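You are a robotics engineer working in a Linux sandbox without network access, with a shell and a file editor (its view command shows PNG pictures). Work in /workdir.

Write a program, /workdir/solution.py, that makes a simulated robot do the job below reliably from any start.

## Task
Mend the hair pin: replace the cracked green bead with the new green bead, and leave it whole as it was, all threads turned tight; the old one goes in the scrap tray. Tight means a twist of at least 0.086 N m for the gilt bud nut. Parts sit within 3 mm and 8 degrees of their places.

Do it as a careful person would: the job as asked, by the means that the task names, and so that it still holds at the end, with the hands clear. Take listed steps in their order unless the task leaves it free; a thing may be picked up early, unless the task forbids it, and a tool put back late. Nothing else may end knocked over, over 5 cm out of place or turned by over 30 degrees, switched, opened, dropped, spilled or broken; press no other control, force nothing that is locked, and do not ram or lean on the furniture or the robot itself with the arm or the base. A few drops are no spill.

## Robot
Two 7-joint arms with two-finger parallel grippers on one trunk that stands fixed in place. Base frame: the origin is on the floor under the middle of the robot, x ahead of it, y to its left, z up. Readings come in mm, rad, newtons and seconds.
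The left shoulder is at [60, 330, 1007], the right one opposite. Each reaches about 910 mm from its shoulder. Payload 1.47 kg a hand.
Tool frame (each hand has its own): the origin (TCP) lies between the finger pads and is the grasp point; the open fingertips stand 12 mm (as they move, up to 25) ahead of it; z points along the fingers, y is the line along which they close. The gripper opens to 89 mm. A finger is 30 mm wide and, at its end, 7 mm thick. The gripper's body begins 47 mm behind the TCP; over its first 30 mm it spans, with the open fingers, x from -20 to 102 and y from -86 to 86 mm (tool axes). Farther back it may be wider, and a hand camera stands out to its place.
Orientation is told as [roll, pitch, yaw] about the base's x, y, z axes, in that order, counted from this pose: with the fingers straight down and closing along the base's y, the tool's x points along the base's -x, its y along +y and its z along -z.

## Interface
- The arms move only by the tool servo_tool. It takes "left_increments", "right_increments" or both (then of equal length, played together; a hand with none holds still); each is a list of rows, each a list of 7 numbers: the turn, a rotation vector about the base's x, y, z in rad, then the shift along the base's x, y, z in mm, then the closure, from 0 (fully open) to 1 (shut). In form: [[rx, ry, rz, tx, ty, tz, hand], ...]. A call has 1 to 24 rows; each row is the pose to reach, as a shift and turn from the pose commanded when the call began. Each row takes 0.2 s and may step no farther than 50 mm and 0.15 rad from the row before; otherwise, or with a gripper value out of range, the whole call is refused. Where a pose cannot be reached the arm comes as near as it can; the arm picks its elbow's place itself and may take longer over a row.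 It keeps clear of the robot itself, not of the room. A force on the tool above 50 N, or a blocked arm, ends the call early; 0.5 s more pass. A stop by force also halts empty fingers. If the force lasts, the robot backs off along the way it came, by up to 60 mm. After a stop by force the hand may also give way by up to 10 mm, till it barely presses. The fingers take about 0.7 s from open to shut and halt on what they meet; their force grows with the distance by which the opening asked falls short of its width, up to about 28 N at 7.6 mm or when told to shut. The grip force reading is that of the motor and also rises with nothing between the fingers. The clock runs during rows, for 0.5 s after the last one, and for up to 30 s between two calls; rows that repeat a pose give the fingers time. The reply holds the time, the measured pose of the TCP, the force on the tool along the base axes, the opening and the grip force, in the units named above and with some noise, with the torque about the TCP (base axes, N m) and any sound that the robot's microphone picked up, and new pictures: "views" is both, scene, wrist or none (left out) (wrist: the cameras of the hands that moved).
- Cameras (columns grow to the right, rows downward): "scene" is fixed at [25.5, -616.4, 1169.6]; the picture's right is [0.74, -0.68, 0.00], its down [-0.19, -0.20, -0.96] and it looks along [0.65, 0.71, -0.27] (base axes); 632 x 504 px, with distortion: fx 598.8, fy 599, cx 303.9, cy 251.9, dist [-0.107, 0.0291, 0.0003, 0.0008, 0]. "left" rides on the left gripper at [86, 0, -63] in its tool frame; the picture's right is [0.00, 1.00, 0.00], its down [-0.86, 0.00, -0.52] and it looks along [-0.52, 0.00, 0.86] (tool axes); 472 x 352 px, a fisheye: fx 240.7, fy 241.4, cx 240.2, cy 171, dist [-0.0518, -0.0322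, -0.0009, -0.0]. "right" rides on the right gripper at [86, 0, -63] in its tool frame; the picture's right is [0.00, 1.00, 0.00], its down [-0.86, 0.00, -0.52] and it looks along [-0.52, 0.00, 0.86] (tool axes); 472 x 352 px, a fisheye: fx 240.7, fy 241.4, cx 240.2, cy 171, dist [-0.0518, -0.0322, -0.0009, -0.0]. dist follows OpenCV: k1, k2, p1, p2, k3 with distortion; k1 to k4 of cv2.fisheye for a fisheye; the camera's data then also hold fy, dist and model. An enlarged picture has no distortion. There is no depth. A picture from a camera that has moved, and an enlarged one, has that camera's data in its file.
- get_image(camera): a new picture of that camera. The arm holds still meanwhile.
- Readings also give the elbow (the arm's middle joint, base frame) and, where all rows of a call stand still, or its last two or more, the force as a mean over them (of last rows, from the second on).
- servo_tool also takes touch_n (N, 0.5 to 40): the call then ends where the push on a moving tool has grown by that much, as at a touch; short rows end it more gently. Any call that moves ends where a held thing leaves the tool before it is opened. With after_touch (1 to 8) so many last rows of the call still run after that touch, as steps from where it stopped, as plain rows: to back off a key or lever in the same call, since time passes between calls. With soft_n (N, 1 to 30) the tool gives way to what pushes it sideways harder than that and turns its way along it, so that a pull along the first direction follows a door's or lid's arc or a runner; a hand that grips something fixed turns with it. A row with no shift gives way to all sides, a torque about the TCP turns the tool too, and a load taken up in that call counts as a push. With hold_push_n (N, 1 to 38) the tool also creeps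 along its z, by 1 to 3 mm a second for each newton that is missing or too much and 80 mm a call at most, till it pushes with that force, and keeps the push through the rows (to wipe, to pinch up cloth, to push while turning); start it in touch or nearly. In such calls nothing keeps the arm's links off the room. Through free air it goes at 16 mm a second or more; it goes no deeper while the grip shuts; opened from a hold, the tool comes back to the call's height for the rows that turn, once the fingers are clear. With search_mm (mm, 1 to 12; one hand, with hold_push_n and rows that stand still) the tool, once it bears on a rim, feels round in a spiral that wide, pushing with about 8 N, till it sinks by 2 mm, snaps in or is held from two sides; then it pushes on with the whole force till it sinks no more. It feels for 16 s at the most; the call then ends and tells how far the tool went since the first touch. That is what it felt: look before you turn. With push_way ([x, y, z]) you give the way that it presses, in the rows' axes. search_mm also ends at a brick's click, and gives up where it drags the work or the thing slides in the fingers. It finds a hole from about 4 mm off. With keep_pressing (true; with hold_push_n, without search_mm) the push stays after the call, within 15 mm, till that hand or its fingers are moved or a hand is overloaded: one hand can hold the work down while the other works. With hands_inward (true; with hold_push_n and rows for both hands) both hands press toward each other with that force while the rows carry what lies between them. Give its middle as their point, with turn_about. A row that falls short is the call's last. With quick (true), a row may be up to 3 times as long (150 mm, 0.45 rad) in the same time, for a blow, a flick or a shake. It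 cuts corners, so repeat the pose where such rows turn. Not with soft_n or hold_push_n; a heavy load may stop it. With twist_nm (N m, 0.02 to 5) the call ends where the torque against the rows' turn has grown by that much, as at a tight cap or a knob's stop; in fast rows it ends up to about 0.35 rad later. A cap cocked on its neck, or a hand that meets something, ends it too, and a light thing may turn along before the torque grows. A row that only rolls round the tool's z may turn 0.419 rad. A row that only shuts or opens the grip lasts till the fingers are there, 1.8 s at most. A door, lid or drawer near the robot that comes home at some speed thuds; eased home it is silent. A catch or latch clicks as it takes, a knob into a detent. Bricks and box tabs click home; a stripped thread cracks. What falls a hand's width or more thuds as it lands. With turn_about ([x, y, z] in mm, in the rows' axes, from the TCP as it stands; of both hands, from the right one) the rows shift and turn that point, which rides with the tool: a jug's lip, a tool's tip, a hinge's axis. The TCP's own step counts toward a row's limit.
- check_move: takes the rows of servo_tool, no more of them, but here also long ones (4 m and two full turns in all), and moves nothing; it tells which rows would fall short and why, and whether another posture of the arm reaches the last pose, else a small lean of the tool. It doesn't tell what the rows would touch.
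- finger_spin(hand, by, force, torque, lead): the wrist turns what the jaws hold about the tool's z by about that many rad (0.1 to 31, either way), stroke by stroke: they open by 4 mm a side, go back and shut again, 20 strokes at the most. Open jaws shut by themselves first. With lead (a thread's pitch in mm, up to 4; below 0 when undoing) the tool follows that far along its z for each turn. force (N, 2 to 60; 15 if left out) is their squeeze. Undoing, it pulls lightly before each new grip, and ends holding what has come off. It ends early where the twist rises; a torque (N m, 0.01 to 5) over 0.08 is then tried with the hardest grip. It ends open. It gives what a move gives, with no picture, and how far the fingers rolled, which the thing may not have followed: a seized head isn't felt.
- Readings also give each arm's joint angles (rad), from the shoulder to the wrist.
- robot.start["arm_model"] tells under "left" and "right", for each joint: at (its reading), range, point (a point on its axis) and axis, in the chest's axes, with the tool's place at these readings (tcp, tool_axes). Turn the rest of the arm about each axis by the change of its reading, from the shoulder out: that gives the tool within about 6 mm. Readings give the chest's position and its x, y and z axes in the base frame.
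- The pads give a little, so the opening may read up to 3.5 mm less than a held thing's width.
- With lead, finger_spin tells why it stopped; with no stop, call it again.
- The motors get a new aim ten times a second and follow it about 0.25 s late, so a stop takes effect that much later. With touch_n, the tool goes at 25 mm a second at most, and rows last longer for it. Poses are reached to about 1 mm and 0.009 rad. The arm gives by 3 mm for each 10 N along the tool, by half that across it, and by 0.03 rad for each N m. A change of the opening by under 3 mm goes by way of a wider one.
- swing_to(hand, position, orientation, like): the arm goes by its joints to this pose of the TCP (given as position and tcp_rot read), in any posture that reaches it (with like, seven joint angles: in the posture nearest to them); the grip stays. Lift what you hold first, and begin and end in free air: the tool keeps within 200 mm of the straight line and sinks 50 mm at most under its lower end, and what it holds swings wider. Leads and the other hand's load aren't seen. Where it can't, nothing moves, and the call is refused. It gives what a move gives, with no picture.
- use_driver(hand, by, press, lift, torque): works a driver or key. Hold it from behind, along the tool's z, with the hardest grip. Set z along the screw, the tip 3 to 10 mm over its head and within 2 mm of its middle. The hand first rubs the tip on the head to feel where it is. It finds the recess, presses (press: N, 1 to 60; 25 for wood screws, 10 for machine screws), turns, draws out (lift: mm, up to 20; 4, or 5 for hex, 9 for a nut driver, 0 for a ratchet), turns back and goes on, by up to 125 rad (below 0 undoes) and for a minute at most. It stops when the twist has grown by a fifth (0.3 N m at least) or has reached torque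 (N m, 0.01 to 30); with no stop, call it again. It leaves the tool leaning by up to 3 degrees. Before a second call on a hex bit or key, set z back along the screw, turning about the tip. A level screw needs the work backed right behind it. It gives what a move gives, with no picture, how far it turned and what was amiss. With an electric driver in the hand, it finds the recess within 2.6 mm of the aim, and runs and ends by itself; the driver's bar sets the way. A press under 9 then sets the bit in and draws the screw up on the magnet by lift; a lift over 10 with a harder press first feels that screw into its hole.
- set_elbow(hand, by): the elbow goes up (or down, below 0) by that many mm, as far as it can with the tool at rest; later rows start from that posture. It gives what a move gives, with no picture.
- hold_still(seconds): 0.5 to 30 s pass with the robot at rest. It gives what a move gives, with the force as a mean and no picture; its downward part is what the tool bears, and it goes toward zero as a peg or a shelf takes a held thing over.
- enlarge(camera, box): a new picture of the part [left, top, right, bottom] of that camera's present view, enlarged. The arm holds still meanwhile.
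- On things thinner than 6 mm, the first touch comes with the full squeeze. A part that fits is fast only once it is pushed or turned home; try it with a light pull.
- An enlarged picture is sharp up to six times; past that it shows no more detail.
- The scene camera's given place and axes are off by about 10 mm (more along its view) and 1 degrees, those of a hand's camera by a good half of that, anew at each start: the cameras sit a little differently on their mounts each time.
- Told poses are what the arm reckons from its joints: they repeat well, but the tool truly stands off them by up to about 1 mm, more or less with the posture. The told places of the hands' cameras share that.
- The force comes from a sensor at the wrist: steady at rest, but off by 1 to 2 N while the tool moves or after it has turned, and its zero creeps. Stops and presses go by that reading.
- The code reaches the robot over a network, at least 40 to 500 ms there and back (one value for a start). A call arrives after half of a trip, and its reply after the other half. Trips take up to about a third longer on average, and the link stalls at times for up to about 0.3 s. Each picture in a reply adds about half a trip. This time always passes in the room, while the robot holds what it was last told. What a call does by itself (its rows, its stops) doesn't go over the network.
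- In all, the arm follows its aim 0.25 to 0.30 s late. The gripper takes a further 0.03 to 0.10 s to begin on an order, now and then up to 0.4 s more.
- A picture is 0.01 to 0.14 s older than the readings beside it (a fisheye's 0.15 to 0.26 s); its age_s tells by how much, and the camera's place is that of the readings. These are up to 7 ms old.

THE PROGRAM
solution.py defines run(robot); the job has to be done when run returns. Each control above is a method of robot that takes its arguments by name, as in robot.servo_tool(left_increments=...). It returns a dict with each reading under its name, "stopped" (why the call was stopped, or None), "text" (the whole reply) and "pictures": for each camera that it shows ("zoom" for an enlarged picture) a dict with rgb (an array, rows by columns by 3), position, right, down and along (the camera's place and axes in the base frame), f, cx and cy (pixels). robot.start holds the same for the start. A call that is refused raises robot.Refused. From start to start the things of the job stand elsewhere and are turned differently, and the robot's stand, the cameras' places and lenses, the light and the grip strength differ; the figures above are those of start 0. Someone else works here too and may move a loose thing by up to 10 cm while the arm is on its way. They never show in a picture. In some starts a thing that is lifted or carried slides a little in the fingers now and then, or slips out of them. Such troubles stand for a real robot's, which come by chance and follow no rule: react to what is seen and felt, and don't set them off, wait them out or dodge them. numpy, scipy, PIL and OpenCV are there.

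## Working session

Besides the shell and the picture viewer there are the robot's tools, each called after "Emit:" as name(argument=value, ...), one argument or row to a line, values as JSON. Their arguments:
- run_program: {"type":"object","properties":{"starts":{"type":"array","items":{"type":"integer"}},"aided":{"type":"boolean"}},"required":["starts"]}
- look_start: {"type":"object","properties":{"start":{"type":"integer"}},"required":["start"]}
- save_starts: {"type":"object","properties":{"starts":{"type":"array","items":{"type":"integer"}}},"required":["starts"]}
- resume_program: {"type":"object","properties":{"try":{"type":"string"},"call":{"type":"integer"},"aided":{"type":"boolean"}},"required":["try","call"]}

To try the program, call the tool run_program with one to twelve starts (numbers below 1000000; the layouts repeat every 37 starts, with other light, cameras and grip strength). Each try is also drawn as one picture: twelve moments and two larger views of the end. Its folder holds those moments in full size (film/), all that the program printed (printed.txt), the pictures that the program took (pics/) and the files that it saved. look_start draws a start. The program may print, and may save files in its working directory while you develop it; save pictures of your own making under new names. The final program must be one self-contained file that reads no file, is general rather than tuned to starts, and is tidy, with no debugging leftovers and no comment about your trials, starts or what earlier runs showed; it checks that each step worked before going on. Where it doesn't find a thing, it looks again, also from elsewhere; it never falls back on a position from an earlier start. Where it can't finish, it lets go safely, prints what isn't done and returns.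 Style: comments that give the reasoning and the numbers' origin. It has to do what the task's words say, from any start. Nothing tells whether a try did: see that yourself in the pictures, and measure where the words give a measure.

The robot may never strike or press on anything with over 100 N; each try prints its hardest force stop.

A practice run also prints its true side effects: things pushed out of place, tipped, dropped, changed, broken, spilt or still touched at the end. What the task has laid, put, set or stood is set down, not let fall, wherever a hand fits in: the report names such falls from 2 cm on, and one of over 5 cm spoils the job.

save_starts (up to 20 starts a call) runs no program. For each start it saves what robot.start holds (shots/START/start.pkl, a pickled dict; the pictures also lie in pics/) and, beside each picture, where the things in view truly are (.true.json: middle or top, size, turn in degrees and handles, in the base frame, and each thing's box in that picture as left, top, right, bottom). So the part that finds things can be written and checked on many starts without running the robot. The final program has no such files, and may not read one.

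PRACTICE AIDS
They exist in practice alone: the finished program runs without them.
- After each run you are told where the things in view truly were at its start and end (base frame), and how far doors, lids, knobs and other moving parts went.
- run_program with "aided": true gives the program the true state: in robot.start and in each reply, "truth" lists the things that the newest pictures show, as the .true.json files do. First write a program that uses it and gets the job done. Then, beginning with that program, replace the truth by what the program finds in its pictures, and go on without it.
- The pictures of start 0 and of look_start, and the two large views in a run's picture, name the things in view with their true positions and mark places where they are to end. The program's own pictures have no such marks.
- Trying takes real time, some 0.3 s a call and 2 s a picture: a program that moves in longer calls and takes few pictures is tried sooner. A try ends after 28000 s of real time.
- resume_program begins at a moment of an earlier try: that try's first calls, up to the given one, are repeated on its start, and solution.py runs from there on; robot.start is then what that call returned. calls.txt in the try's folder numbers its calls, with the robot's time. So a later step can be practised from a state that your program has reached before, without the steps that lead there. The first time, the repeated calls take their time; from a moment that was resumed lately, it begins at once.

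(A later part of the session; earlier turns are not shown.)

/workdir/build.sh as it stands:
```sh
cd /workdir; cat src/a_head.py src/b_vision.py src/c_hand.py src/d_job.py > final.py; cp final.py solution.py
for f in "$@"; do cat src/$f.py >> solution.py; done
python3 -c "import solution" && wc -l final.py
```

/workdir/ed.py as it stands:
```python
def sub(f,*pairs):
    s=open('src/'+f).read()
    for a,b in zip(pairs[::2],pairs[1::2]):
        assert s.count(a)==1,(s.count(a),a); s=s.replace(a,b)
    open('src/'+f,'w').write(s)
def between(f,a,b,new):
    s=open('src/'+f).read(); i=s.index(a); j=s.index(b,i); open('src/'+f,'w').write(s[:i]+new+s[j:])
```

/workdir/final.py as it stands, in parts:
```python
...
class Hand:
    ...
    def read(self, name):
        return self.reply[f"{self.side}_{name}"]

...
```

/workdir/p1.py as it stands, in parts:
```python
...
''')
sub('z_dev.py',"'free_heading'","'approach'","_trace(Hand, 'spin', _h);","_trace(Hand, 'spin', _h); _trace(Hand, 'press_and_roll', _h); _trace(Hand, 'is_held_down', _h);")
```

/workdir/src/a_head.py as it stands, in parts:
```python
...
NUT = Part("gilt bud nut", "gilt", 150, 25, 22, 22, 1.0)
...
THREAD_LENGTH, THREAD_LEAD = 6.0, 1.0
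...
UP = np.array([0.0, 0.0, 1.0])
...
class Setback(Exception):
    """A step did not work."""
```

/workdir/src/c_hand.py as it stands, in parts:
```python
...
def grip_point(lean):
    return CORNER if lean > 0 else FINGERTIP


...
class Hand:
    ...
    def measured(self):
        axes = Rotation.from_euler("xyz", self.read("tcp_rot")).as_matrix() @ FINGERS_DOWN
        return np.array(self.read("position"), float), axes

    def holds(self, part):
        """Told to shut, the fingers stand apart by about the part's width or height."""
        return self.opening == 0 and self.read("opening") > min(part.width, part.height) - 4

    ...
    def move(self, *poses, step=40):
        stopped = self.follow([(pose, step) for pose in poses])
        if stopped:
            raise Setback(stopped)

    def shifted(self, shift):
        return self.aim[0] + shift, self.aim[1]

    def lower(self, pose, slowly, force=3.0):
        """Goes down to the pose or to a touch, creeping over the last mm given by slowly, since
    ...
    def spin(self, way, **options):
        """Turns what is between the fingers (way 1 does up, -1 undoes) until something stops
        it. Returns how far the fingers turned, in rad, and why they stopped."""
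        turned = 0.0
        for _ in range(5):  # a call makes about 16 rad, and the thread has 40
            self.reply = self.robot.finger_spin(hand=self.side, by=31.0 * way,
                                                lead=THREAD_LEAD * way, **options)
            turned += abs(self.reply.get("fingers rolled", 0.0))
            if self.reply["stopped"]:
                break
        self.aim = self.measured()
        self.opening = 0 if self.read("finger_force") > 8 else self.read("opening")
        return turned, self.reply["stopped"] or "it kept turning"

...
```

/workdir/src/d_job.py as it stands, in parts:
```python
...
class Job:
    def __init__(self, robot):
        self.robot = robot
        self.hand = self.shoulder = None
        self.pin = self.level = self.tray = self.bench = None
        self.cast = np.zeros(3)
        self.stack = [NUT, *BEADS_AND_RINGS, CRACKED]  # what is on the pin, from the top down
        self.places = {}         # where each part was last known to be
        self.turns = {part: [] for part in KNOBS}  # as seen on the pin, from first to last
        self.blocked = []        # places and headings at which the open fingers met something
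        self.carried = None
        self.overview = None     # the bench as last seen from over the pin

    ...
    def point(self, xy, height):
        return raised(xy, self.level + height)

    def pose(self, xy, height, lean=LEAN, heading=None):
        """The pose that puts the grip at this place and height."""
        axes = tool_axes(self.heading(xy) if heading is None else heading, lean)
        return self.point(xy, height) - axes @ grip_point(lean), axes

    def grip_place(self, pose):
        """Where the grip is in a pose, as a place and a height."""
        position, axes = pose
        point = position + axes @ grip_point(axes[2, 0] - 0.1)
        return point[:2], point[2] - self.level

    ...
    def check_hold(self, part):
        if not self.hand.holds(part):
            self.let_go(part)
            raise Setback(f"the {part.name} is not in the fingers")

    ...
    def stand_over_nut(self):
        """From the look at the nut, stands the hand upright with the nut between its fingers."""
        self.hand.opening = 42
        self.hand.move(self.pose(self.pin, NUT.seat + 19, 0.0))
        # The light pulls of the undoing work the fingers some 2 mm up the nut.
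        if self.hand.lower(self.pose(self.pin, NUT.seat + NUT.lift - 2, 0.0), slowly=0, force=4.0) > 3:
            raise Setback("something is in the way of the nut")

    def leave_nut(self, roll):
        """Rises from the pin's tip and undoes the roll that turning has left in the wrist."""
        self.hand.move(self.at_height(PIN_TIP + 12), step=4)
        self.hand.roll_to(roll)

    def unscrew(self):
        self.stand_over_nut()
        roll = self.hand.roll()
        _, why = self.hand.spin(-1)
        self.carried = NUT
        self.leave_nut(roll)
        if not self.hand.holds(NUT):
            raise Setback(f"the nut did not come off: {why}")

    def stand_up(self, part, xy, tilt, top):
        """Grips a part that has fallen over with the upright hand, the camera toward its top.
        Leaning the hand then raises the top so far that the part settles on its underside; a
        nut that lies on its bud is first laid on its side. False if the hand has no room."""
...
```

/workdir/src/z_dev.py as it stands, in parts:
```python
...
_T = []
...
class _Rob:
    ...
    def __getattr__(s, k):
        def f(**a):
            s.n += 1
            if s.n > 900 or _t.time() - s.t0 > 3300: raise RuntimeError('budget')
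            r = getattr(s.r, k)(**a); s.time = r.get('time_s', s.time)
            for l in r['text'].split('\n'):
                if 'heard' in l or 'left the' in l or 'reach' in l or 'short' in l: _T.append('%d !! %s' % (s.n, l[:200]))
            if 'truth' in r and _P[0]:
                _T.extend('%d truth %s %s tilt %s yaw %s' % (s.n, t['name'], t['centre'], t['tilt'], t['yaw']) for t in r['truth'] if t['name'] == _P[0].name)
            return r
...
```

```bash
cd /workdir; T() { grep -v "fit_level\|set_fingers\|approach" runs/$1/trace.txt | cut -c1-175; }; echo 96; T 038_start96 | sed -n 10,25p ; sed -n 19,30p runs/038_start96/calls.txt; echo 95; T 038_start95 | grep -B4 -A6 "RAISED";  T 038_start95 | grep -A16 "bring(new green"; grep -h "roll_to" runs/03[48]_*/trace.txt | cut -c1-100 | awk 'NR%2==1' | head -24
```

```text
96
17 29s tilt_camera([0.01, 0.02, -0.0]) -> None [0.45, -1.16, 0.15]
17 29s measure_pin() -> None ([674.42, 20.82] 716.98 [-0.04, -0.08, -0.03])
19 30s seen_on_pin(gilt bud nut) -> True 
22 35s lower(([674.42, 20.82, 891.48] <a>)) -> 0.02 ([674.8, 21.1, 891.5] F [-0.2, -0.1, 0.1] 42.10 )
24 170s spin(-1) -> (27.58 the grip shut on nothing) ([674.2, 17.5, 921.2] F [0.6, -0.1, 0.8] 0.00 the grip shut on nothing)
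25 171s take(gilt bud nut) RAISED the arm fell short of its aim
29 178s swing(([547.19, 20.31, 986.43] <a>)) -> None (-0.67 0.50 1.47 1.96 -0.94 0.92 1.03)
31 179s seen_on_pin(gilt bud nut) -> True 
34 184s lower(([674.42, 20.82, 891.48] <a>)) -> -0.68 ([674.3, 20.8, 890.8] F [-0.1, 0.1, 0.0] 42.10 )
35 232s spin(-1) -> (11.52 it has come off its thread and is still held) ([673.9, 18.1, 900.8] F [1.1, -0.4, -0.8] 21.60 it has come off its thread and is still held)
37 237s roll_to(0.69) -> None (0.34 0.92 0.28 0.85 -0.23 1.40 0.77)
37 237s take(gilt bud nut) -> None 
37 237s free_spot(gilt bud nut 0.00) -> [620.42, 260.82] 
40 248s lower(([620.43, 260.88, 740.48] <a>)) -> 4.02 ([620.6, 260.5, 744.5] F [0.0, 0.1, 0.0] 21.60 stopped in row 16 (left hand): the force on the tool changed)
42 250s bring(gilt bud nut .) -> None (-0.08 0.57 0.22 1.83 -0.17 0.76 0.50)
45 256s swing(([547.19, 20.31, 986.43] <a>)) -> None (-0.67 0.50 1.47 1.96 -0.94 0.92 1.03)
19 30.5 s enlarge
20 30.7 s get_image
21 33.0 s servo_tool
22 34.8 s servo_tool
23 98.8 s finger_spin
24 169.6 s finger_spin
25 170.8 s servo_tool
26 172.2 s servo_tool
27 173.3 s servo_tool
28 175.3 s servo_tool
29 177.8 s swing_to
30 179.4 s servo_tool
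95
160 499s bring(new green bead .) -> None (0.10 0.47 0.45 1.84 -1.61 0.45 1.73)
163 511s lower(([651.4, -270.92, 787.86] <a>)) -> 0.34 ([651.8, -270.2, 788.2] F [-0.2, 0.0, 0.1] 31.10 )
164 511s locate(fluted gilt bead) -> ([660.1, -274.12] None) 
166 516s lower(([651.01, -270.23, 749.06] <a>)) -> -0.36 ([651.0, -270.2, 748.7] F [-0.1, 0.1, -0.2] 27.20 )
167 516s take(fluted gilt bead) -> None 
170 524s seen_in_hand(fluted gilt bead) -> [0.63, 0.07] 
172 528s lower(([664.06, 22.08, 900.06] <a>)) -> 0.04 ([664.4, 21.6, 900.1] F [0.2, -0.5, -0.3] 17.60 )
173 534s lower(([664.13, 21.99, 825.56] <a>)) -> 1.34 ([663.8, 21.1, 826.9] F [1.0, -2.4, 2.4] 17.60 )
177 538s seen_on_pin(fluted gilt bead) -> True 
180 546s lower(([664.58, 22.15, 827.06] <a>)) -> -0.46 ([664.5, 22.1, 826.6] F [0.0, 0.0, 0.0] 27.50 )
186 552s seen_on_pin(fluted gilt bead) -> True 
186 552s bring(fluted gilt bead .) -> None (0.08 0.48 0.47 1.84 -1.61 0.47 1.73)
189 563s lower(([611.01, 259.42, 787.86] <a>)) -> -0.36 ([611.3, 259.0, 787.5] F [0.1, 0.1, -0.2] 34.70 )
190 563s locate(red bead) -> ([621.31, 262.73] None) 
192 568s lower(([611.76, 260.14, 749.36] <a>)) -> -0.06 ([612.0, 260.6, 749.3] F [0.0, 0.0, 0.2] 30.80 )
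193 569s take(red bead) -> None 
196 576s seen_in_hand(red bead) -> [-0.03, 0.56] 
27 233s roll_to(0.76) -> None (0.34 0.68 -0.03 1.23 0.02 1.23 0.88)
27 223s roll_to(0.67) -> None (0.46 0.91 0.01 0.84 -0.01 1.40 0.77)
27 222s roll_to(0.67) -> None (0.46 0.87 0.01 0.90 -0.01 1.36 0.78)
27 221s roll_to(0.67) -> None (0.47 0.92 0.01 0.82 -0.01 1.42 0.77)
27 222s roll_to(0.68) -> None (0.46 0.92 0.01 0.83 0.00 1.41 0.78)
28 209s roll_to(0.73) -> None (0.38 0.74 0.00 1.13 0.01 1.27 0.53)
27 220s roll_to(0.67) -> None (0.46 0.86 0.02 0.93 -0.01 1.34 0.78)
27 216s roll_to(0.76) -> None (0.35 0.67 -0.03 1.25 0.01 1.22 0.88)
27 227s roll_to(0.67) -> None (0.46 0.89 0.01 0.87 -0.01 1.38 0.77)
28 212s roll_to(0.75) -> None (0.39 0.74 -0.01 1.11 0.00 1.28 0.55)
27 221s roll_to(0.68) -> None (0.46 0.92 0.01 0.82 0.00 1.42 0.78)
27 226s roll_to(0.67) -> None (0.46 0.90 0.01 0.85 0.00 1.39 0.77)
28 228s roll_to(0.74) -> None (0.40 0.77 -0.00 1.06 0.01 1.31 0.85)
27 235s roll_to(0.68) -> None (0.46 0.90 0.01 0.84 -0.01 1.40 0.77)
27 222s roll_to(0.68) -> None (0.47 0.90 0.00 0.85 -0.01 1.39 0.78)
27 218s roll_to(0.68) -> None (0.47 0.89 0.01 0.88 -0.01 1.37 0.78)
28 207s roll_to(0.80) -> None (0.24 0.61 -0.01 1.34 0.01 1.20 0.57)
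27 225s roll_to(0.72) -> None (0.41 0.78 -0.01 1.05 0.00 1.32 0.83)
27 223s roll_to(0.66) -> None (0.47 0.91 0.01 0.83 -0.01 1.41 0.76)
28 231s roll_to(0.74) -> None (0.39 0.72 -0.00 1.15 0.01 1.25 0.54)
27 219s roll_to(0.67) -> None (0.46 0.87 0.01 0.90 -0.01 1.35 0.77)
37 237s roll_to(0.69) -> None (0.34 0.92 0.28 0.85 -0.23 1.40 0.77)
28 211s roll_to(0.75) -> None (0.38 0.75 -0.00 1.11 0.01 1.28 0.55)
28 211s roll_to(0.74) -> None (0.39 0.77 -0.01 1.08 0.01 1.31 0.55)
```

```bash
cd /workdir; T() { grep -v "fit_level\|approach" runs/$1/trace.txt | cut -c1-175; }; for d in runs/03[1458]_*; do echo "$(basename $d) $(grep -B1 feel_bench $d/trace.txt | sed 's/stopped in row/row/; s/(\(left\|right\) hand).*//; s/.*<a>)) ->//; s/.*feel_bench() -> None (\[[^]]*\]/ L/; s/ \[[^]]*\])$//' | tr '\n' ' ') $(grep -m1 'spin(-1)' $d/trace.txt | sed 's/.*-> (\([0-9.]*\).*) (\[[^,]*,[^,]*, \([0-9.]*\)\].*/\1 \2/')"; done; T 038_start95 | grep -A18 "bring(red" | head -24; T 038_start96 | grep -A8 "locate(white\|locate(gilt"
```

```text
031_start50  16.02 ([641.9, 170.7, 747.9] F [0.1, 0.0, 0.6] 22.00 row 11   L 720.00  40.14 905.8
031_start53  13.82 ([650.4, 121.5, 747.7] F [0.1, 0.4, 0.4] 22.10 row 13   L 719.78  40.14 905.3
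031_start54  15.22 ([638.3, -281.6, 749.1] F [0.0, -0.3, 0.5] 22.00 row 12   L 721.21  38.05 905.0
031_start56  13.82 ([637.0, -77.8, 747.7] F [0.2, -0.1, 0.6] 22.10 row 14   L 719.78  40.14 905.4
031_start60  12.82 ([642.8, -180.9, 748.7] F [0.2, 0.3, 0.6] 22.00 row 15   L 720.83  41.02 907.3
031_start63  14.12 ([636.4, 222.2, 748.0] F [-0.3, 0.5, 0.6] 22.00 row 14   L 720.13  40.14 905.7
031_start64  13.92 ([642.9, 22.2, 747.8] F [0.1, -0.2, 0.2] 22.00 row 13   L 719.95  37.87 903.5
031_start65  14.12 ([668.5, 245.6, 748.0] F [0.3, 0.0, 0.6] 22.10 row 13   L 720.12  40.32 904.0
031_start70  11.62 ([652.2, 121.4, 747.5] F [0.1, 0.0, 0.0] 22.00 row 15   L 719.61  40.14 905.0
031_start71  14.42 ([652.6, -135.6, 746.3] F [0.1, 0.1, 0.4] 21.90 row 12   L 718.43  41.02 903.1
031_start72  13.92 ([644.0, 174.9, 747.8] F [-0.2, -0.1, 0.2] 21.90 row 13   L 719.92  40.14 905.1
031_start73  11.62 ([636.6, -75.8, 747.5] F [-0.2, -0.1, 0.1] 22.10 row 16   L 719.64  40.14 904.1
034_start75  13.82 ([650.0, 19.0, 747.7] F [0.3, -0.1, 0.3] 22.00 row 12   L 719.82  40.14 904.7
034_start76  13.62 ([651.7, 121.7, 747.5] F [0.1, 0.0, 0.9] 22.10 row 13   L 719.67  40.14 905.8
034_start77  13.92 ([651.6, 127.3, 747.8] F [-0.1, -0.1, 0.4] 22.10 row 14   L 719.88  40.14 903.9
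034_start78  13.92 ([651.8, 125.0, 747.8] F [0.1, 0.0, 0.4] 22.00 row 12   L 719.92  40.14 905.3
034_start79  13.52 ([652.1, 125.4, 747.4] F [-0.1, 0.3, 0.5] 22.10 row 14   L 719.52  40.14 905.5
034_start80  13.32 ([644.3, 22.6, 747.2] F [-0.1, 0.2, 0.4] 22.10 row 14   L 719.33  37.87 902.9
034_start81  13.82 ([652.3, 126.0, 747.7] F [-0.2, 0.3, 0.5] 22.00 row 13   L 719.82  40.14 904.3
034_start82  14.22 ([650.1, 17.1, 748.1] F [0.0, -0.3, 0.4] 21.80 row 12   L 720.24  40.14 905.4
034_start83  13.62 ([652.3, 125.3, 747.5] F [0.2, 0.1, 0.5] 22.10 row 14   L 719.62  40.14 906.1
034_start84  13.62 ([642.6, -184.2, 747.5] F [0.0, 0.0, 0.3] 22.00 row 13   L 719.60  37.87 903.6
034_start85  16.42 ([650.3, 129.1, 748.3] F [0.2, 0.2, 0.5] 22.10 row 11   L 720.38  40.14 905.3
034_start86  13.42 ([634.8, -78.2, 747.3] F [-0.1, 0.0, 0.7] 21.80 row 14   L 719.38  40.14 904.7
035_start53  13.82 ([652.4, 121.2, 747.7] F [0.2, 0.4, 0.4] 22.10 row 14   L 719.80  40.14 903.9
035_start60  12.82 ([642.4, 22.3, 748.7] F [0.3, 0.1, 0.6] 22.00 row 15   L 720.82  37.87 907.3
035_start63  13.92 ([636.1, 221.5, 747.8] F [0.0, 0.0, 0.4] 22.00 row 13   L 719.92  40.14 905.6
035_start73  11.82 ([636.6, -78.2, 747.7] F [0.1, 0.3, 0.3] 22.10 row 15   L 719.82  40.14 905.9
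038_start87  13.82 ([642.3, 174.5, 747.7] F [-0.2, 0.2, 0.6] 22.00 row 13   L 719.83  40.14 904.8
038_start88  13.92 ([652.1, 123.5, 747.8] F [0.1, 0.0, 0.5] 22.00 row 13   L 719.88  40.14 904.9
038_start89  13.22 ([650.0, 125.0, 747.1] F [0.3, 0.3, 0.6] 21.90 row 13   L 719.24  40.14 904.3
038_start90  12.92 ([651.8, 122.9, 746.8] F [-0.1, 0.1, 0.6] 22.10 row 13   L 718.93  40.14 903.5
038_start91  13.32 ([634.4, -281.2, 747.2] F [-0.2, -0.1, 0.5] 22.00 row 14   L 719.32  38.05 904.6
038_start92  14.22 ([646.2, -31.9, 748.1] F [0.2, 0.2, 0.8] 22.10 row 12   L 720.25  40.14 904.1
038_start93  14.02 ([634.8, -79.8, 747.9] F [0.0, 0.1, 0.7] 21.90 row 13   L 720.00  40.14 904.0
038_start94  13.92 ([644.4, -183.0, 747.8] F [0.1, -0.1, 0.4] 22.00 row 12   L 719.93  41.02 903.9
038_start95  14.02 ([636.1, -80.1, 747.9] F [0.1, 0.0, 0.4] 22.00 row 13   L 719.98  40.14 904.7
038_start96  13.02 ([651.7, 123.6, 744.9] F [0.0, -0.1, 0.6] 22.10 row 14   L 716.98  27.58 921.2
038_start97  13.92 ([642.6, -184.6, 747.8] F [-0.5, 0.0, 0.7] 22.10 row 14   L 719.88  37.87 904.9
038_start98  15.32 ([644.2, 20.8, 747.2] F [-0.1, 0.0, 0.9] 22.00 row 11   L 719.32  37.87 903.4
91 354s bring(red bead .) -> None (-0.54 0.54 0.75 2.25 -2.25 0.69 2.33)
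93 357s seen_on_pin(fluted gilt bead) -> True 
97 365s lower(([664.58, 22.15, 827.06] <a>)) -> -0.06 ([664.7, 22.6, 827.0] F [-0.1, 0.0, 0.0] 27.50 )
98 366s set_fingers(0) -> None ([664.6, 21.7, 827.3] F [-0.4, -2.3, 0.5] 17.60 )
99 371s take(fluted gilt bead) -> None 
99 371s free_spot(fluted gilt bead 0.87) -> [676.43, 301.35] 
102 379s set_fingers(26) -> None ([667.1, 297.9, 787.7] F [0.0, 0.1, -0.2] 25.90 )
104 381s lower(([667.11, 298.02, 787.86] <a>)) -> -0.16 ([667.1, 297.9, 787.7] F [0.0, 0.0, -0.1] 32.00 )
105 381s find_lying(fluted gilt bead [676.44, 301.3, 719.98]) -> None 
114 400s lower(([651.37, 343.38, 787.86] <a>)) -> 0.64 ([651.4, 342.9, 788.5] F [0.3, -0.2, -0.1] 32.00 )
117 403s lower(([648.41, 337.45, 787.86] <a>)) -> -0.16 ([648.2, 337.6, 787.7] F [-0.1, -0.1, 0.0] 32.00 )
118 403s locate(fluted gilt bead) -> ([657.59, 341.05] None) 
120 407s lower(([648.49, 337.18, 749.06] <a>)) -> 0.44 ([648.9, 337.4, 749.5] F [0.1, -0.2, 0.0] 28.10 )
121 408s set_fingers(0) -> None ([648.9, 336.9, 749.5] F [0.2, -0.1, -0.1] 17.60 )
121 408s take(fluted gilt bead) -> None 
121 408s free_spot(fluted gilt bead 0.87) -> [660.43, -274.65] 
125 427s lower(([651.39, -270.79, 746.06] <a>)) -> 3.34 ([651.4, -270.9, 749.4] F [0.1, 0.0, 0.6] 17.60 stopped in row 18 (left hand): the force on the tool changed)
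126 428s set_fingers(26) -> None ([651.4, -270.9, 749.2] F [0.1, 0.2, 0.0] 25.60 )
127 429s bring(fluted gilt bead .) -> None (0.57 1.35 0.62 0.82 -1.66 0.60 1.35)
--
203 590s bring(red bead .) -> None (0.08 0.48 0.47 1.84 -1.62 0.45 1.74)
206 600s lower(([604.05, -199.04, 787.86] <a>)) -> 0.04 ([604.0, -199.3, 787.9] F [0.2, -0.1, 0.2] 27.50 )
207 600s locate(large petal ring) -> ([613.33, -202.8] None) 
209 605s lower(([604.15, -199.11, 752.86] <a>)) -> 0.04 ([604.0, -199.5, 752.9] F [0.0, 0.4, -0.2] 23.60 )
207 603s locate(white bead) -> ([613.49, -194.36] None) 
209 608s lower(([604.28, -190.74, 746.06] <a>)) -> -0.46 ([604.1, -190.5, 745.6] F [0.0, 0.2, -0.1] 26.90 )
210 609s set_fingers(0) -> None ([604.1, -190.5, 745.6] F [-0.1, 0.0, 0.0] 16.80 )
210 609s take(white bead) -> None 
213 616s seen_in_hand(white bead) -> [-0.11, 0.01] 
215 620s lower(([664.47, 21.64, 897.06] <a>)) -> 0.44 ([664.2, 20.7, 897.5] F [0.3, -2.8, 1.2] 16.80 )
216 623s lower(([664.41, 21.45, 859.56] <a>)) -> 1.74 ([664.0, 20.5, 861.3] F [-0.9, -2.3, 3.3] 16.80 )
217 625s set_fingers(25) -> None ([664.0, 20.5, 861.3] F [0.2, 0.0, 0.1] 24.80 )
220 628s seen_on_pin(white bead) -> True 
--
256 701s locate(gilt bud nut) -> ([620.25, 261.6] None) 
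259 715s lower(([620.25, 261.6, 743.48] <a>)) -> 0.12 ([620.5, 261.6, 743.6] F [0.0, 0.0, -0.2] 32.00 )
260 716s set_fingers(0) -> None ([620.6, 261.6, 743.8] F [0.2, 0.2, 0.2] 21.60 )
260 716s take(gilt bud nut) -> None 
263 726s lower(([674.37, 20.84, 893.48] <a>)) -> 8.72 ([674.3, 21.0, 902.2] F [0.2, 0.2, 0.1] 21.60 stopped in row 12 (left hand): the force on the tool changed)
264 731s press_and_roll(-1.20) -> None ([674.2, 19.3, 901.4] F [0.8, -2.1, 2.3] 21.60 )
265 736s press_and_roll(3.00) -> None ([673.6, 17.3, 896.0] F [1.7, -5.6, 3.3] 21.60 )
266 738s is_held_down() -> True ([673.6, 17.3, 896.0] F [1.0, -1.1, 0.7] 21.60 stopped in row 7 (left hand): the force on the tool changed )
269 886s spin(1) -> (36.15 the twist at the wrist rose to the torque asked for) ([674.6, 17.3, 878.1] F [-1.2, 0.3, 0.6] 32.40 the twist at the wrist rose to the torque asked 
```

```bash
cd /workdir; cat > t15.py <<'EOF'
import re,glob,sys,numpy as np
for d in sorted(sum([glob.glob(f'runs/{p}_*') for p in sys.argv[1:]],[])):
    t=open(d+'/trace.txt').read()
    m=re.search(r'measure_pin\(\) -> None \(\[(.*?), (.*?)\] (\S+)',t); P=np.array(list(map(float,m.groups())))+[0,0,175.5]
    def g(p):
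        m=re.findall(p+r'.*?\(\[([-\d.]+), ([-\d.]+), ([-\d.]+)\] F',t)
        return np.round(np.array(m[-1],float)-P,1).tolist() if m else None
    s=re.findall(r'spin\(1\) -> \((\S+)',t)
    print(d[5:], 'undo',g(r'spin\(-1\)'),'roll',g(r'press_and_roll\(-'),'held',g('is_held_down'),'tight',g(r'spin\(1\)'),s)
EOF
python3 t15.py 031 034 035 038
```

```text
031_start50 undo [0.5, -1.0, 10.3] roll [0.4, -0.7, 4.8] held [0.8, 0.7, 3.8] tight [0.6, -0.1, 3.6] ['36.32']
031_start53 undo [0.1, -0.2, 10.0] roll None held None tight None []
031_start54 undo [0.5, -0.0, 8.3] roll [0.7, -0.3, 1.5] held [0.5, -1.0, 1.5] tight [0.7, -0.8, -0.7] ['36.37']
031_start56 undo [0.4, -1.3, 10.1] roll [0.6, -0.3, 1.6] held [0.3, -1.5, 0.9] tight [1.2, -0.3, -2.5] ['35.26']
031_start60 undo [-0.1, -0.3, 11.0] roll None held None tight None []
031_start63 undo [-0.7, 0.8, 10.1] roll None held None tight None []
031_start64 undo [0.3, -0.5, 8.0] roll [0.2, -0.2, 5.3] held [0.1, 0.8, 4.9] tight [-0.5, -0.1, -1.1] ['35.73']
031_start65 undo [-0.3, 0.7, 8.4] roll [-0.4, -0.5, 1.5] held [0.3, 1.4, 1.3] tight [-0.2, 0.2, -1.9] ['35.24']
031_start70 undo [-1.0, -0.5, 9.9] roll [-0.1, 1.0, 1.1] held [-0.9, -0.9, 0.8] tight [0.0, 1.0, -2.2] ['35.29']
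031_start71 undo [1.6, -0.1, 9.2] roll [0.9, -0.5, 1.2] held [1.2, 0.8, 0.9] tight [0.5, -1.0, -2.1] ['35.74']
031_start72 undo [0.7, 0.0, 9.7] roll [0.3, -0.2, 1.7] held [0.4, 0.0, 1.4] tight [0.2, -0.1, -1.8] ['35.25']
031_start73 undo [-0.3, -0.2, 9.0] roll None held None tight None []
034_start75 undo [-0.1, 0.1, 9.4] roll [-0.1, 0.4, 1.4] held [-0.5, -0.5, 1.0] tight [-0.5, -0.2, -2.5] ['35.31']
034_start76 undo [0.0, -0.9, 10.6] roll [0.4, 0.1, 1.2] held [0.2, -0.7, 0.7] tight [0.1, -0.5, -3.5] ['35.24']
034_start77 undo [-0.8, 0.6, 8.5] roll [0.4, 1.1, 1.0] held [-0.7, -1.0, 0.3] tight [-1.7, -1.0, -3.3] ['35.26']
034_start78 undo [-1.2, -1.0, 9.9] roll [-0.1, 0.5, 2.2] held [-1.2, -2.5, 1.6] tight [-0.4, -0.5, -2.5] ['35.26']
034_start79 undo [-0.4, -0.4, 10.5] roll [-0.0, 0.7, 1.7] held [-0.9, -1.6, 1.3] tight [-1.2, -0.9, -2.7] ['35.27']
034_start80 undo [-1.1, 0.5, 8.1] roll [-0.2, 1.2, 2.1] held [-0.3, -0.0, 1.7] tight [-0.7, 0.5, -0.5] ['35.73']
034_start81 undo [-0.5, -0.9, 9.0] roll [0.7, 0.3, 2.5] held [-0.4, -2.4, 1.6] tight [0.2, -0.7, -1.1] ['35.26']
034_start82 undo [-0.3, -1.2, 9.7] roll [0.6, -0.4, 2.3] held [0.1, -1.7, 1.4] tight [0.3, -1.1, -5.3] ['35.24']
034_start83 undo [0.8, 0.6, 11.0] roll [0.2, -1.1, 2.0] held [1.0, 0.8, 1.3] tight [1.9, 0.5, -6.3] ['35.22']
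034_start84 undo [-0.8, 0.1, 8.5] roll [-0.4, 0.4, 2.2] held [-0.3, 0.4, 1.8] tight [-0.2, 0.7, -2.9] ['35.71']
034_start85 undo [-1.0, -0.6, 9.4] roll [-0.2, 1.0, 2.2] held [-1.6, -2.8, 1.2] tight [-0.8, -1.2, -2.8] ['35.10']
034_start86 undo [0.4, -0.9, 9.8] roll [0.3, 0.1, 1.2] held [-0.0, -0.4, 0.7] tight [0.4, -0.5, -2.6] ['35.24']
035_start53 undo [0.4, -0.7, 8.6] roll [0.2, -0.1, 1.3] held [0.3, 0.4, 0.9] tight [0.6, 0.5, -1.3] ['35.24']
035_start60 undo [0.3, -0.6, 11.0] roll [0.2, -0.0, 2.2] held [0.2, -0.6, 1.4] tight [-0.5, 0.1, -7.3] ['35.69']
035_start63 undo [0.5, -0.9, 10.2] roll [0.8, -0.6, 2.6] held [0.8, -0.7, 1.7] tight [0.9, -1.0, -1.5] ['35.25']
035_start73 undo [-0.0, -0.4, 10.6] roll [0.4, 0.0, 1.9] held [0.1, -0.8, 1.5] tight [-0.3, -0.9, -3.4] ['35.27']
038_start87 undo [0.5, 0.8, 9.5] roll [0.5, 0.6, 2.3] held [-0.0, -0.3, 2.1] tight [-0.7, -0.6, -1.2] ['35.27']
038_start88 undo [0.0, -0.1, 9.5] roll [-0.2, -0.2, 1.9] held [0.1, 0.6, 1.6] tight [0.3, 0.4, -2.6] ['35.24']
038_start89 undo [-0.0, -0.3, 9.6] roll [0.2, 0.2, 1.3] held [0.1, 0.2, 0.8] tight [0.1, 0.3, -2.5] ['35.24']
038_start90 undo [0.9, 0.3, 9.1] roll [0.5, -0.7, 1.5] held [1.1, 1.4, 1.0] tight [1.7, 1.0, -2.7] ['35.31']
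038_start91 undo [0.4, 1.3, 9.8] roll [-0.4, 0.5, 2.0] held [0.4, 1.9, 1.5] tight [-0.2, 1.0, -1.8] ['35.73']
038_start92 undo [0.4, -1.3, 8.4] roll [0.4, 1.2, 2.8] held [-0.3, -1.8, 2.2] tight [-0.9, -0.1, -2.8] ['36.15']
038_start93 undo [-0.1, -0.4, 8.5] roll [0.0, 0.2, 1.8] held [-0.4, -0.6, 1.6] tight [0.7, 0.2, -2.8] ['35.26']
038_start94 undo [-0.4, -0.5, 8.5] roll [0.4, -0.3, 4.6] held [-0.1, -0.2, 4.1] tight [-0.0, 0.2, -1.2] ['36.18']
038_start95 undo [0.6, -1.2, 9.2] roll [0.8, -0.7, 1.5] held [0.5, -1.2, 1.1] tight [1.1, -1.2, -1.8] ['35.26']
038_start96 undo [-0.5, -2.7, 8.3] roll [-0.2, -1.5, 8.9] held [-0.8, -3.5, 3.5] tight [0.2, -3.5, -14.4] ['36.15']
038_start97 undo [0.4, -0.3, 9.5] roll [0.7, 0.4, 2.0] held [0.1, -1.1, 1.6] tight [0.2, -0.1, -1.4] ['35.73']
038_start98 undo [0.6, 0.3, 8.6] roll [-0.1, 1.0, 2.2] held [-0.2, 0.8, 1.8] tight [-0.3, 0.5, -1.4] ['35.69']
```

View /workdir/runs/038_start96/film.png

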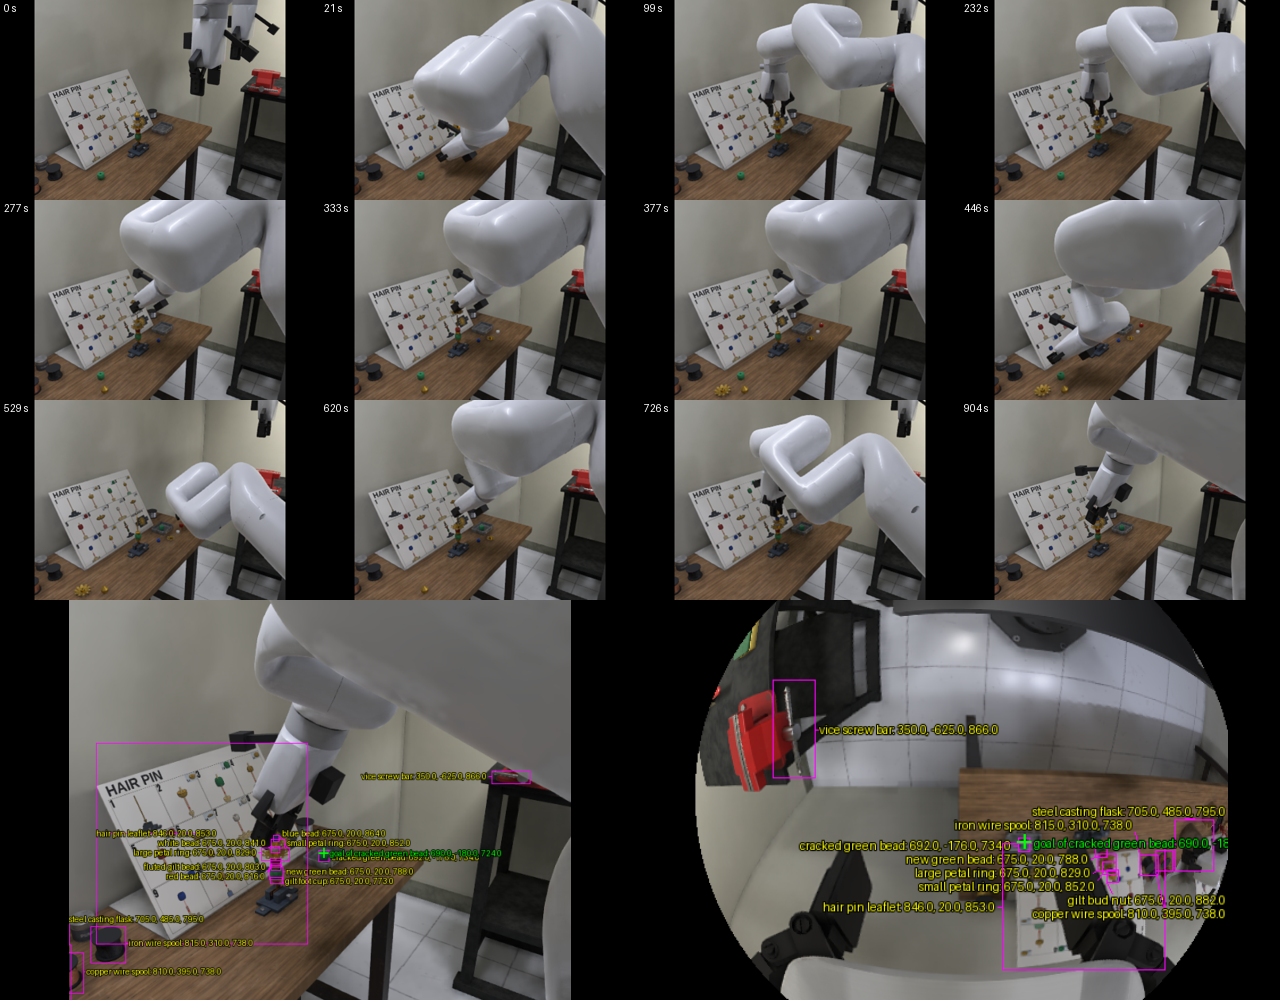

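```bash
cd /workdir; python3 - <<'EOF'
from ed import *
between('c_hand.py','''        turned = 0.0
        for _ in range(5):  # a call makes''','''        return turned, self.reply["stopped"] or "it kept turning"''','''        start, turned = self.aim[0][2], 0.0
        for _ in range(7):  # the thread has some 40 rad, so four calls should do
            self.reply = self.robot.finger_spin(hand=self.side, by=11.0 * way,
                                                lead=THREAD_LEAD * way, **options)
            turned += abs(self.reply.get("fingers rolled", 0.0))
            self.aim = self.measured()
            self.opening = 0 if self.read("finger_force") > 8 else self.read("opening")
            if self.reply["stopped"]:
                break
            # Stroke by stroke the fingers creep along the nut, so they are set back on its collar.
            crept = self.aim[0][2] - start + way * THREAD_LEAD * turned / (2 * np.pi)
            self.move(self.shifted(-crept * UP), step=4)
''')
sub('d_job.py','''        self.cast = np.zeros(3)
        self.stack''','''        self.cast = np.zeros(3)
        self.upright_error = np.zeros(2)  # by which the told poses shift as the hand stands up
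        self.stack''',
'''        return self.point(xy, height) - axes @ grip_point(lean), axes
''','''        return self.point(xy + self.upright_error * (lean == 0), height) - axes @ grip_point(lean), axes
''',
'''        # The light pulls of the undoing work the fingers some 2 mm up the nut.
        if self.hand.lower(self.pose(self.pin, NUT.seat + NUT.lift - 2, 0.0), slowly=0, force=4.0) > 3:''',
'''        # Without the lift, since the light pulls of the undoing work the fingers up the nut.
        if self.hand.lower(self.pose(self.pin, NUT.seat, 0.0), slowly=0, force=4.0) > 3:''',
'''        _, why = self.hand.spin(-1)
        self.carried = NUT
        self.leave_nut(roll)
        if not self.hand.holds(NUT):
            raise Setback(f"the nut did not come off: {why}")
''','''        try:
            self.hand.spin(-1)
            # Turning has centred the upright hand on the pin, which was measured leaning.
            self.upright_error = self.grip_place(self.hand.aim)[0] - self.pin
            self.carried = NUT
            self.check_hold(NUT)
        finally:
            self.leave_nut(roll)
''')
EOF
cat ed.py; grep -n -A20 "def spin" src/c_hand.py; sh build.sh z_dev
```

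```text
def sub(f,*pairs):
    s=open('src/'+f).read()
    for a,b in zip(pairs[::2],pairs[1::2]):
        assert s.count(a)==1,(s.count(a),a); s=s.replace(a,b)
    open('src/'+f,'w').write(s)
def between(f,a,b,new):
    s=open('src/'+f).read(); i=s.index(a); j=s.index(b,i); open('src/'+f,'w').write(s[:i]+new+s[j:])
150:    def spin(self, way, **options):
151-        """Turns what is between the fingers (way 1 does up, -1 undoes) until something stops
152-        it. Returns how far the fingers turned, in rad, and why they stopped."""
153-        start, turned = self.aim[0][2], 0.0
154-        for _ in range(7):  # the thread has some 40 rad, so four calls should do
155-            self.reply = self.robot.finger_spin(hand=self.side, by=11.0 * way,
156-                                                lead=THREAD_LEAD * way, **options)
157-            turned += abs(self.reply.get("fingers rolled", 0.0))
158-            self.aim = self.measured()
159-            self.opening = 0 if self.read("finger_force") > 8 else self.read("opening")
160-            if self.reply["stopped"]:
161-                break
162-            # Stroke by stroke the fingers creep along the nut, so they are set back on its collar.
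163-            crept = self.aim[0][2] - start + way * THREAD_LEAD * turned / (2 * np.pi)
164-            self.move(self.shifted(-crept * UP), step=4)
165-        return turned, self.reply["stopped"] or "it kept turning"
166-
167-    def roll(self):
168-        return self.read("joint angles")[-1]
169-
170-    def roll_to(self, angle):
1233 final.py
```

```bash
cd /workdir; python3 - <<'EOF'
from ed import *
sub('d_job.py','''            # Turning has centred the upright hand on the pin, which was measured leaning.
            self.upright_error = self.grip_place(self.hand.aim)[0] - self.pin
            self.carried = NUT
            self.check_hold(NUT)
''','''            self.carried = NUT
            self.check_hold(NUT)
            # The pin was measured with the hand leaning; turning has centred the upright hand on it.
            self.upright_error = self.grip_place(self.hand.aim)[0] - self.pin
''')
sub('z_dev.py',"""            if 'truth' in r and""","""            if k == 'finger_spin': _T.append('%d call spin %s %s %s' % (s.n, r[a['hand'] + '_position'], r.get('fingers rolled'), r['stopped']))
            if 'truth' in r and""")
EOF
sh build.sh z_dev
```

```text
1233 final.py
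```

Emit:
run_program(
  starts=[96,60,99,100],
)

```text
start 96: the program ran to its end; ended at 939 s after 299 calls; force stops 0; side effects: none; picture: runs/039_start96/film.png
truly, at the start (base frame, mm): gilt foot cup middle [675.0, 20.0, 773.0], turned -90.0 degrees; new green bead middle [677.0, 223.0, 730.0], turned -161.0 degrees; fluted gilt bead middle [675.0, 20.0, 803.0], turned -90.0 degrees; red bead middle [675.0, 20.0, 816.0], turned -90.0 degrees; large petal ring middle [675.0, 20.0, 829.0], turned -90.0 degrees; white bead middle [675.0, 20.0, 841.0], turned -90.0 degrees; small petal ring middle [675.0, 20.0, 852.0], turned -90.0 degrees; blue bead middle [675.0, 20.0, 864.0], turned -90.0 degrees; gilt bud nut middle [675.0, 20.0, 882.0], turned -90.0 degrees; cracked green bead middle [675.0, 20.0, 788.0], turned -90.0 degrees; pin scrap top [690.0, -180.0, 724.0], turned -90.0 degrees
truly, at the end (base frame, mm): gilt foot cup middle [675.0, 20.0, 773.0], turned -90.0 degrees; new green bead middle [675.0, 20.0, 788.0], turned -177.0 degrees; fluted gilt bead middle [675.0, 20.0, 803.0], turned -88.0 degrees; red bead middle [675.0, 20.0, 816.0], turned -90.0 degrees; large petal ring middle [675.0, 20.0, 829.0], turned -90.0 degrees; white bead middle [675.0, 19.0, 841.0], turned -89.0 degrees; small petal ring middle [675.0, 20.0, 852.0], turned -89.0 degrees; blue bead middle [675.0, 20.0, 864.0], turned -92.0 degrees; gilt bud nut middle [675.0, 20.0, 882.0], turned -151.0 degrees; cracked green bead middle [691.0, -178.0, 734.0], turned -103.0 degrees; pin scrap top [690.0, -180.0, 724.0], turned -90.0 degrees; hair pin leaflet middle [846.0, 20.0, 853.0], turned -90.0 degrees; iron wire spool middle [815.0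, 310.0, 738.0], turned -90.0 degrees; steel casting flask middle [705.0, 485.0, 795.0], turned -90.0 degrees; copper wire spool middle [810.0, 395.0, 738.0], turned -90.0 degrees; vice screw bar middle [350.0, -625.0, 866.0], turned to 0.0 degrees (shut 0.0, open 200.0)
truly, parts that move: vice screw bar turns from 0 (shut) to 200 (open) degrees: 0 at the start, 0 to 0 on the way, 0 at the end
The hair pin is mended, and the cracked bead is in the scrap tray.

start 60: the program ran to its end; ended at 935 s after 280 calls; force stops 0; side effects: none; picture: runs/039_start60/film.png
truly, at the start (base frame, mm): gilt foot cup middle [675.0, -80.0, 773.0], turned -90.0 degrees; new green bead middle [567.0, 79.0, 730.0], turned 126.0 degrees; fluted gilt bead middle [675.0, -80.0, 803.0], turned -90.0 degrees; red bead middle [675.0, -80.0, 816.0], turned -90.0 degrees; large petal ring middle [675.0, -80.0, 829.0], turned -90.0 degrees; white bead middle [675.0, -80.0, 841.0], turned -90.0 degrees; small petal ring middle [675.0, -80.0, 852.0], turned -90.0 degrees; blue bead middle [675.0, -80.0, 864.0], turned -90.0 degrees; gilt bud nut middle [675.0, -80.0, 882.0], turned -90.0 degrees; cracked green bead middle [675.0, -80.0, 788.0], turned -90.0 degrees; pin scrap top [570.0, -53.0, 724.0], turned 106.0 degrees
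truly, at the end (base frame, mm): gilt foot cup middle [675.0, -80.0, 773.0], turned -90.0 degrees; new green bead middle [675.0, -80.0, 788.0], turned 109.0 degrees; fluted gilt bead middle [675.0, -80.0, 803.0], turned -90.0 degrees; red bead middle [675.0, -80.0, 816.0], turned -90.0 degrees; large petal ring middle [675.0, -80.0, 829.0], turned -93.0 degrees; white bead middle [675.0, -80.0, 841.0], turned -89.0 degrees; small petal ring middle [675.0, -81.0, 852.0], turned -89.0 degrees; blue bead middle [675.0, -81.0, 864.0], turned -89.0 degrees; gilt bud nut middle [675.0, -80.0, 882.0], turned 19.0 degrees; cracked green bead middle [572.0, -52.0, 734.0], turned -84.0 degrees; pin scrap top [570.0, -53.0, 724.0], turned 106.0 degrees; scrap tray middle [570.0, -53.0, 730.0], turned 106.0 degrees; hair pin leaflet middle [825.0, -77.0, 853.0], turned -88.0 degrees; steel wire spool middle [815.0, -375.0, 738.0], turned -90.0 degrees; brass wire spool middle [895.0, -365.0, 738.0], turned -90.0 degrees
The hair pin is mended, and the cracked bead is in the scrap tray.

start 99: the program ran to its end; ended at 933 s after 282 calls; force stops 0; side effects: none; picture: runs/039_start99/film.png
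truly, at the start (base frame, mm): gilt foot cup middle [675.0, -80.0, 773.0], turned -90.0 degrees; new green bead middle [621.0, -66.0, 730.0], turned -107.0 degrees; fluted gilt bead middle [675.0, -80.0, 803.0], turned -90.0 degrees; red bead middle [675.0, -80.0, 816.0], turned -90.0 degrees; large petal ring middle [675.0, -80.0, 829.0], turned -90.0 degrees; white bead middle [675.0, -80.0, 841.0], turned -90.0 degrees; small petal ring middle [675.0, -80.0, 852.0], turned -90.0 degrees; blue bead middle [675.0, -80.0, 864.0], turned -90.0 degrees; gilt bud nut middle [675.0, -80.0, 882.0], turned -90.0 degrees; cracked green bead middle [675.0, -80.0, 788.0], turned -90.0 degrees; pin scrap top [690.0, -280.0, 724.0], turned -90.0 degrees
truly, at the end (base frame, mm): gilt foot cup middle [675.0, -80.0, 773.0], turned -90.0 degrees; new green bead middle [675.0, -80.0, 788.0], turned -90.0 degrees; fluted gilt bead middle [675.0, -81.0, 803.0], turned -90.0 degrees; red bead middle [675.0, -80.0, 816.0], turned -90.0 degrees; large petal ring middle [675.0, -81.0, 829.0], turned -92.0 degrees; white bead middle [675.0, -80.0, 841.0], turned -90.0 degrees; small petal ring middle [675.0, -80.0, 852.0], turned -90.0 degrees; blue bead middle [675.0, -80.0, 864.0], turned -90.0 degrees; gilt bud nut middle [675.0, -80.0, 882.0], turned 17.0 degrees; cracked green bead middle [692.0, -281.0, 734.0], turned -108.0 degrees; pin scrap top [690.0, -280.0, 724.0], turned -90.0 degrees; scrap tray middle [690.0, -280.0, 730.0], turned -90.0 degrees; hair pin leaflet middle [840.0, -43.0, 853.0], turned -91.0 degrees; steel wire spool middle [815.0, -375.0, 738.0], turned -90.0 degrees; brass wire spool middle [895.0, -365.0, 738.0], turned -90.0 degrees
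The hair pin is mended, and the cracked bead is in the scrap tray.

start 100: the program ran to its end; ended at 933 s after 270 calls; force stops 0; side effects: none; picture: runs/039_start100/film.png
truly, at the start (base frame, mm): gilt foot cup middle [675.0, 120.0, 773.0], turned -90.0 degrees; new green bead middle [559.0, 158.0, 730.0], turned 101.0 degrees; fluted gilt bead middle [675.0, 120.0, 803.0], turned -90.0 degrees; red bead middle [675.0, 120.0, 816.0], turned -90.0 degrees; large petal ring middle [675.0, 120.0, 829.0], turned -90.0 degrees; white bead middle [675.0, 120.0, 841.0], turned -90.0 degrees; small petal ring middle [675.0, 120.0, 852.0], turned -90.0 degrees; blue bead middle [675.0, 120.0, 864.0], turned -90.0 degrees; gilt bud nut middle [675.0, 120.0, 882.0], turned -90.0 degrees; cracked green bead middle [675.0, 120.0, 788.0], turned -90.0 degrees; pin scrap top [612.0, 53.0, 724.0], turned -81.0 degrees
truly, at the end (base frame, mm): gilt foot cup middle [675.0, 120.0, 773.0], turned -90.0 degrees; new green bead middle [675.0, 120.0, 788.0], turned 101.0 degrees; fluted gilt bead middle [675.0, 120.0, 803.0], turned -90.0 degrees; red bead middle [675.0, 120.0, 816.0], turned -90.0 degrees; large petal ring middle [675.0, 120.0, 829.0], turned -90.0 degrees; white bead middle [675.0, 120.0, 841.0], turned -90.0 degrees; small petal ring middle [675.0, 120.0, 852.0], turned -90.0 degrees; blue bead middle [675.0, 120.0, 864.0], turned -90.0 degrees; gilt bud nut middle [675.0, 120.0, 882.0], turned -168.0 degrees; cracked green bead middle [613.0, 54.0, 734.0], turned -98.0 degrees; pin scrap top [612.0, 53.0, 724.0], turned -81.0 degrees; scrap tray middle [612.0, 53.0, 730.0], turned -81.0 degrees; vice screw bar middle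 [350.0, -525.0, 866.0], turned to 0.0 degrees (shut 0.0, open 200.0); hair pin leaflet middle [832.0, 119.0, 853.0], turned -93.0 degrees; iron wire spool middle [815.0, 410.0, 738.0], turned -90.0 degrees; vice jaw middle [350.0, -600.0, 890.0], slid to 0.0 (shut 0.0, open 80.0)
truly, parts that move: vice screw bar turns from 0 (shut) to 200 (open) degrees: 0 at the start, 0 to 0 on the way, 0 at the end; vice jaw slides from 0 (shut) to 80 (open) mm: 0 at the start, 0 to 0 on the way, 0 at the end
The hair pin is mended, and the cracked bead is in the scrap tray.
```

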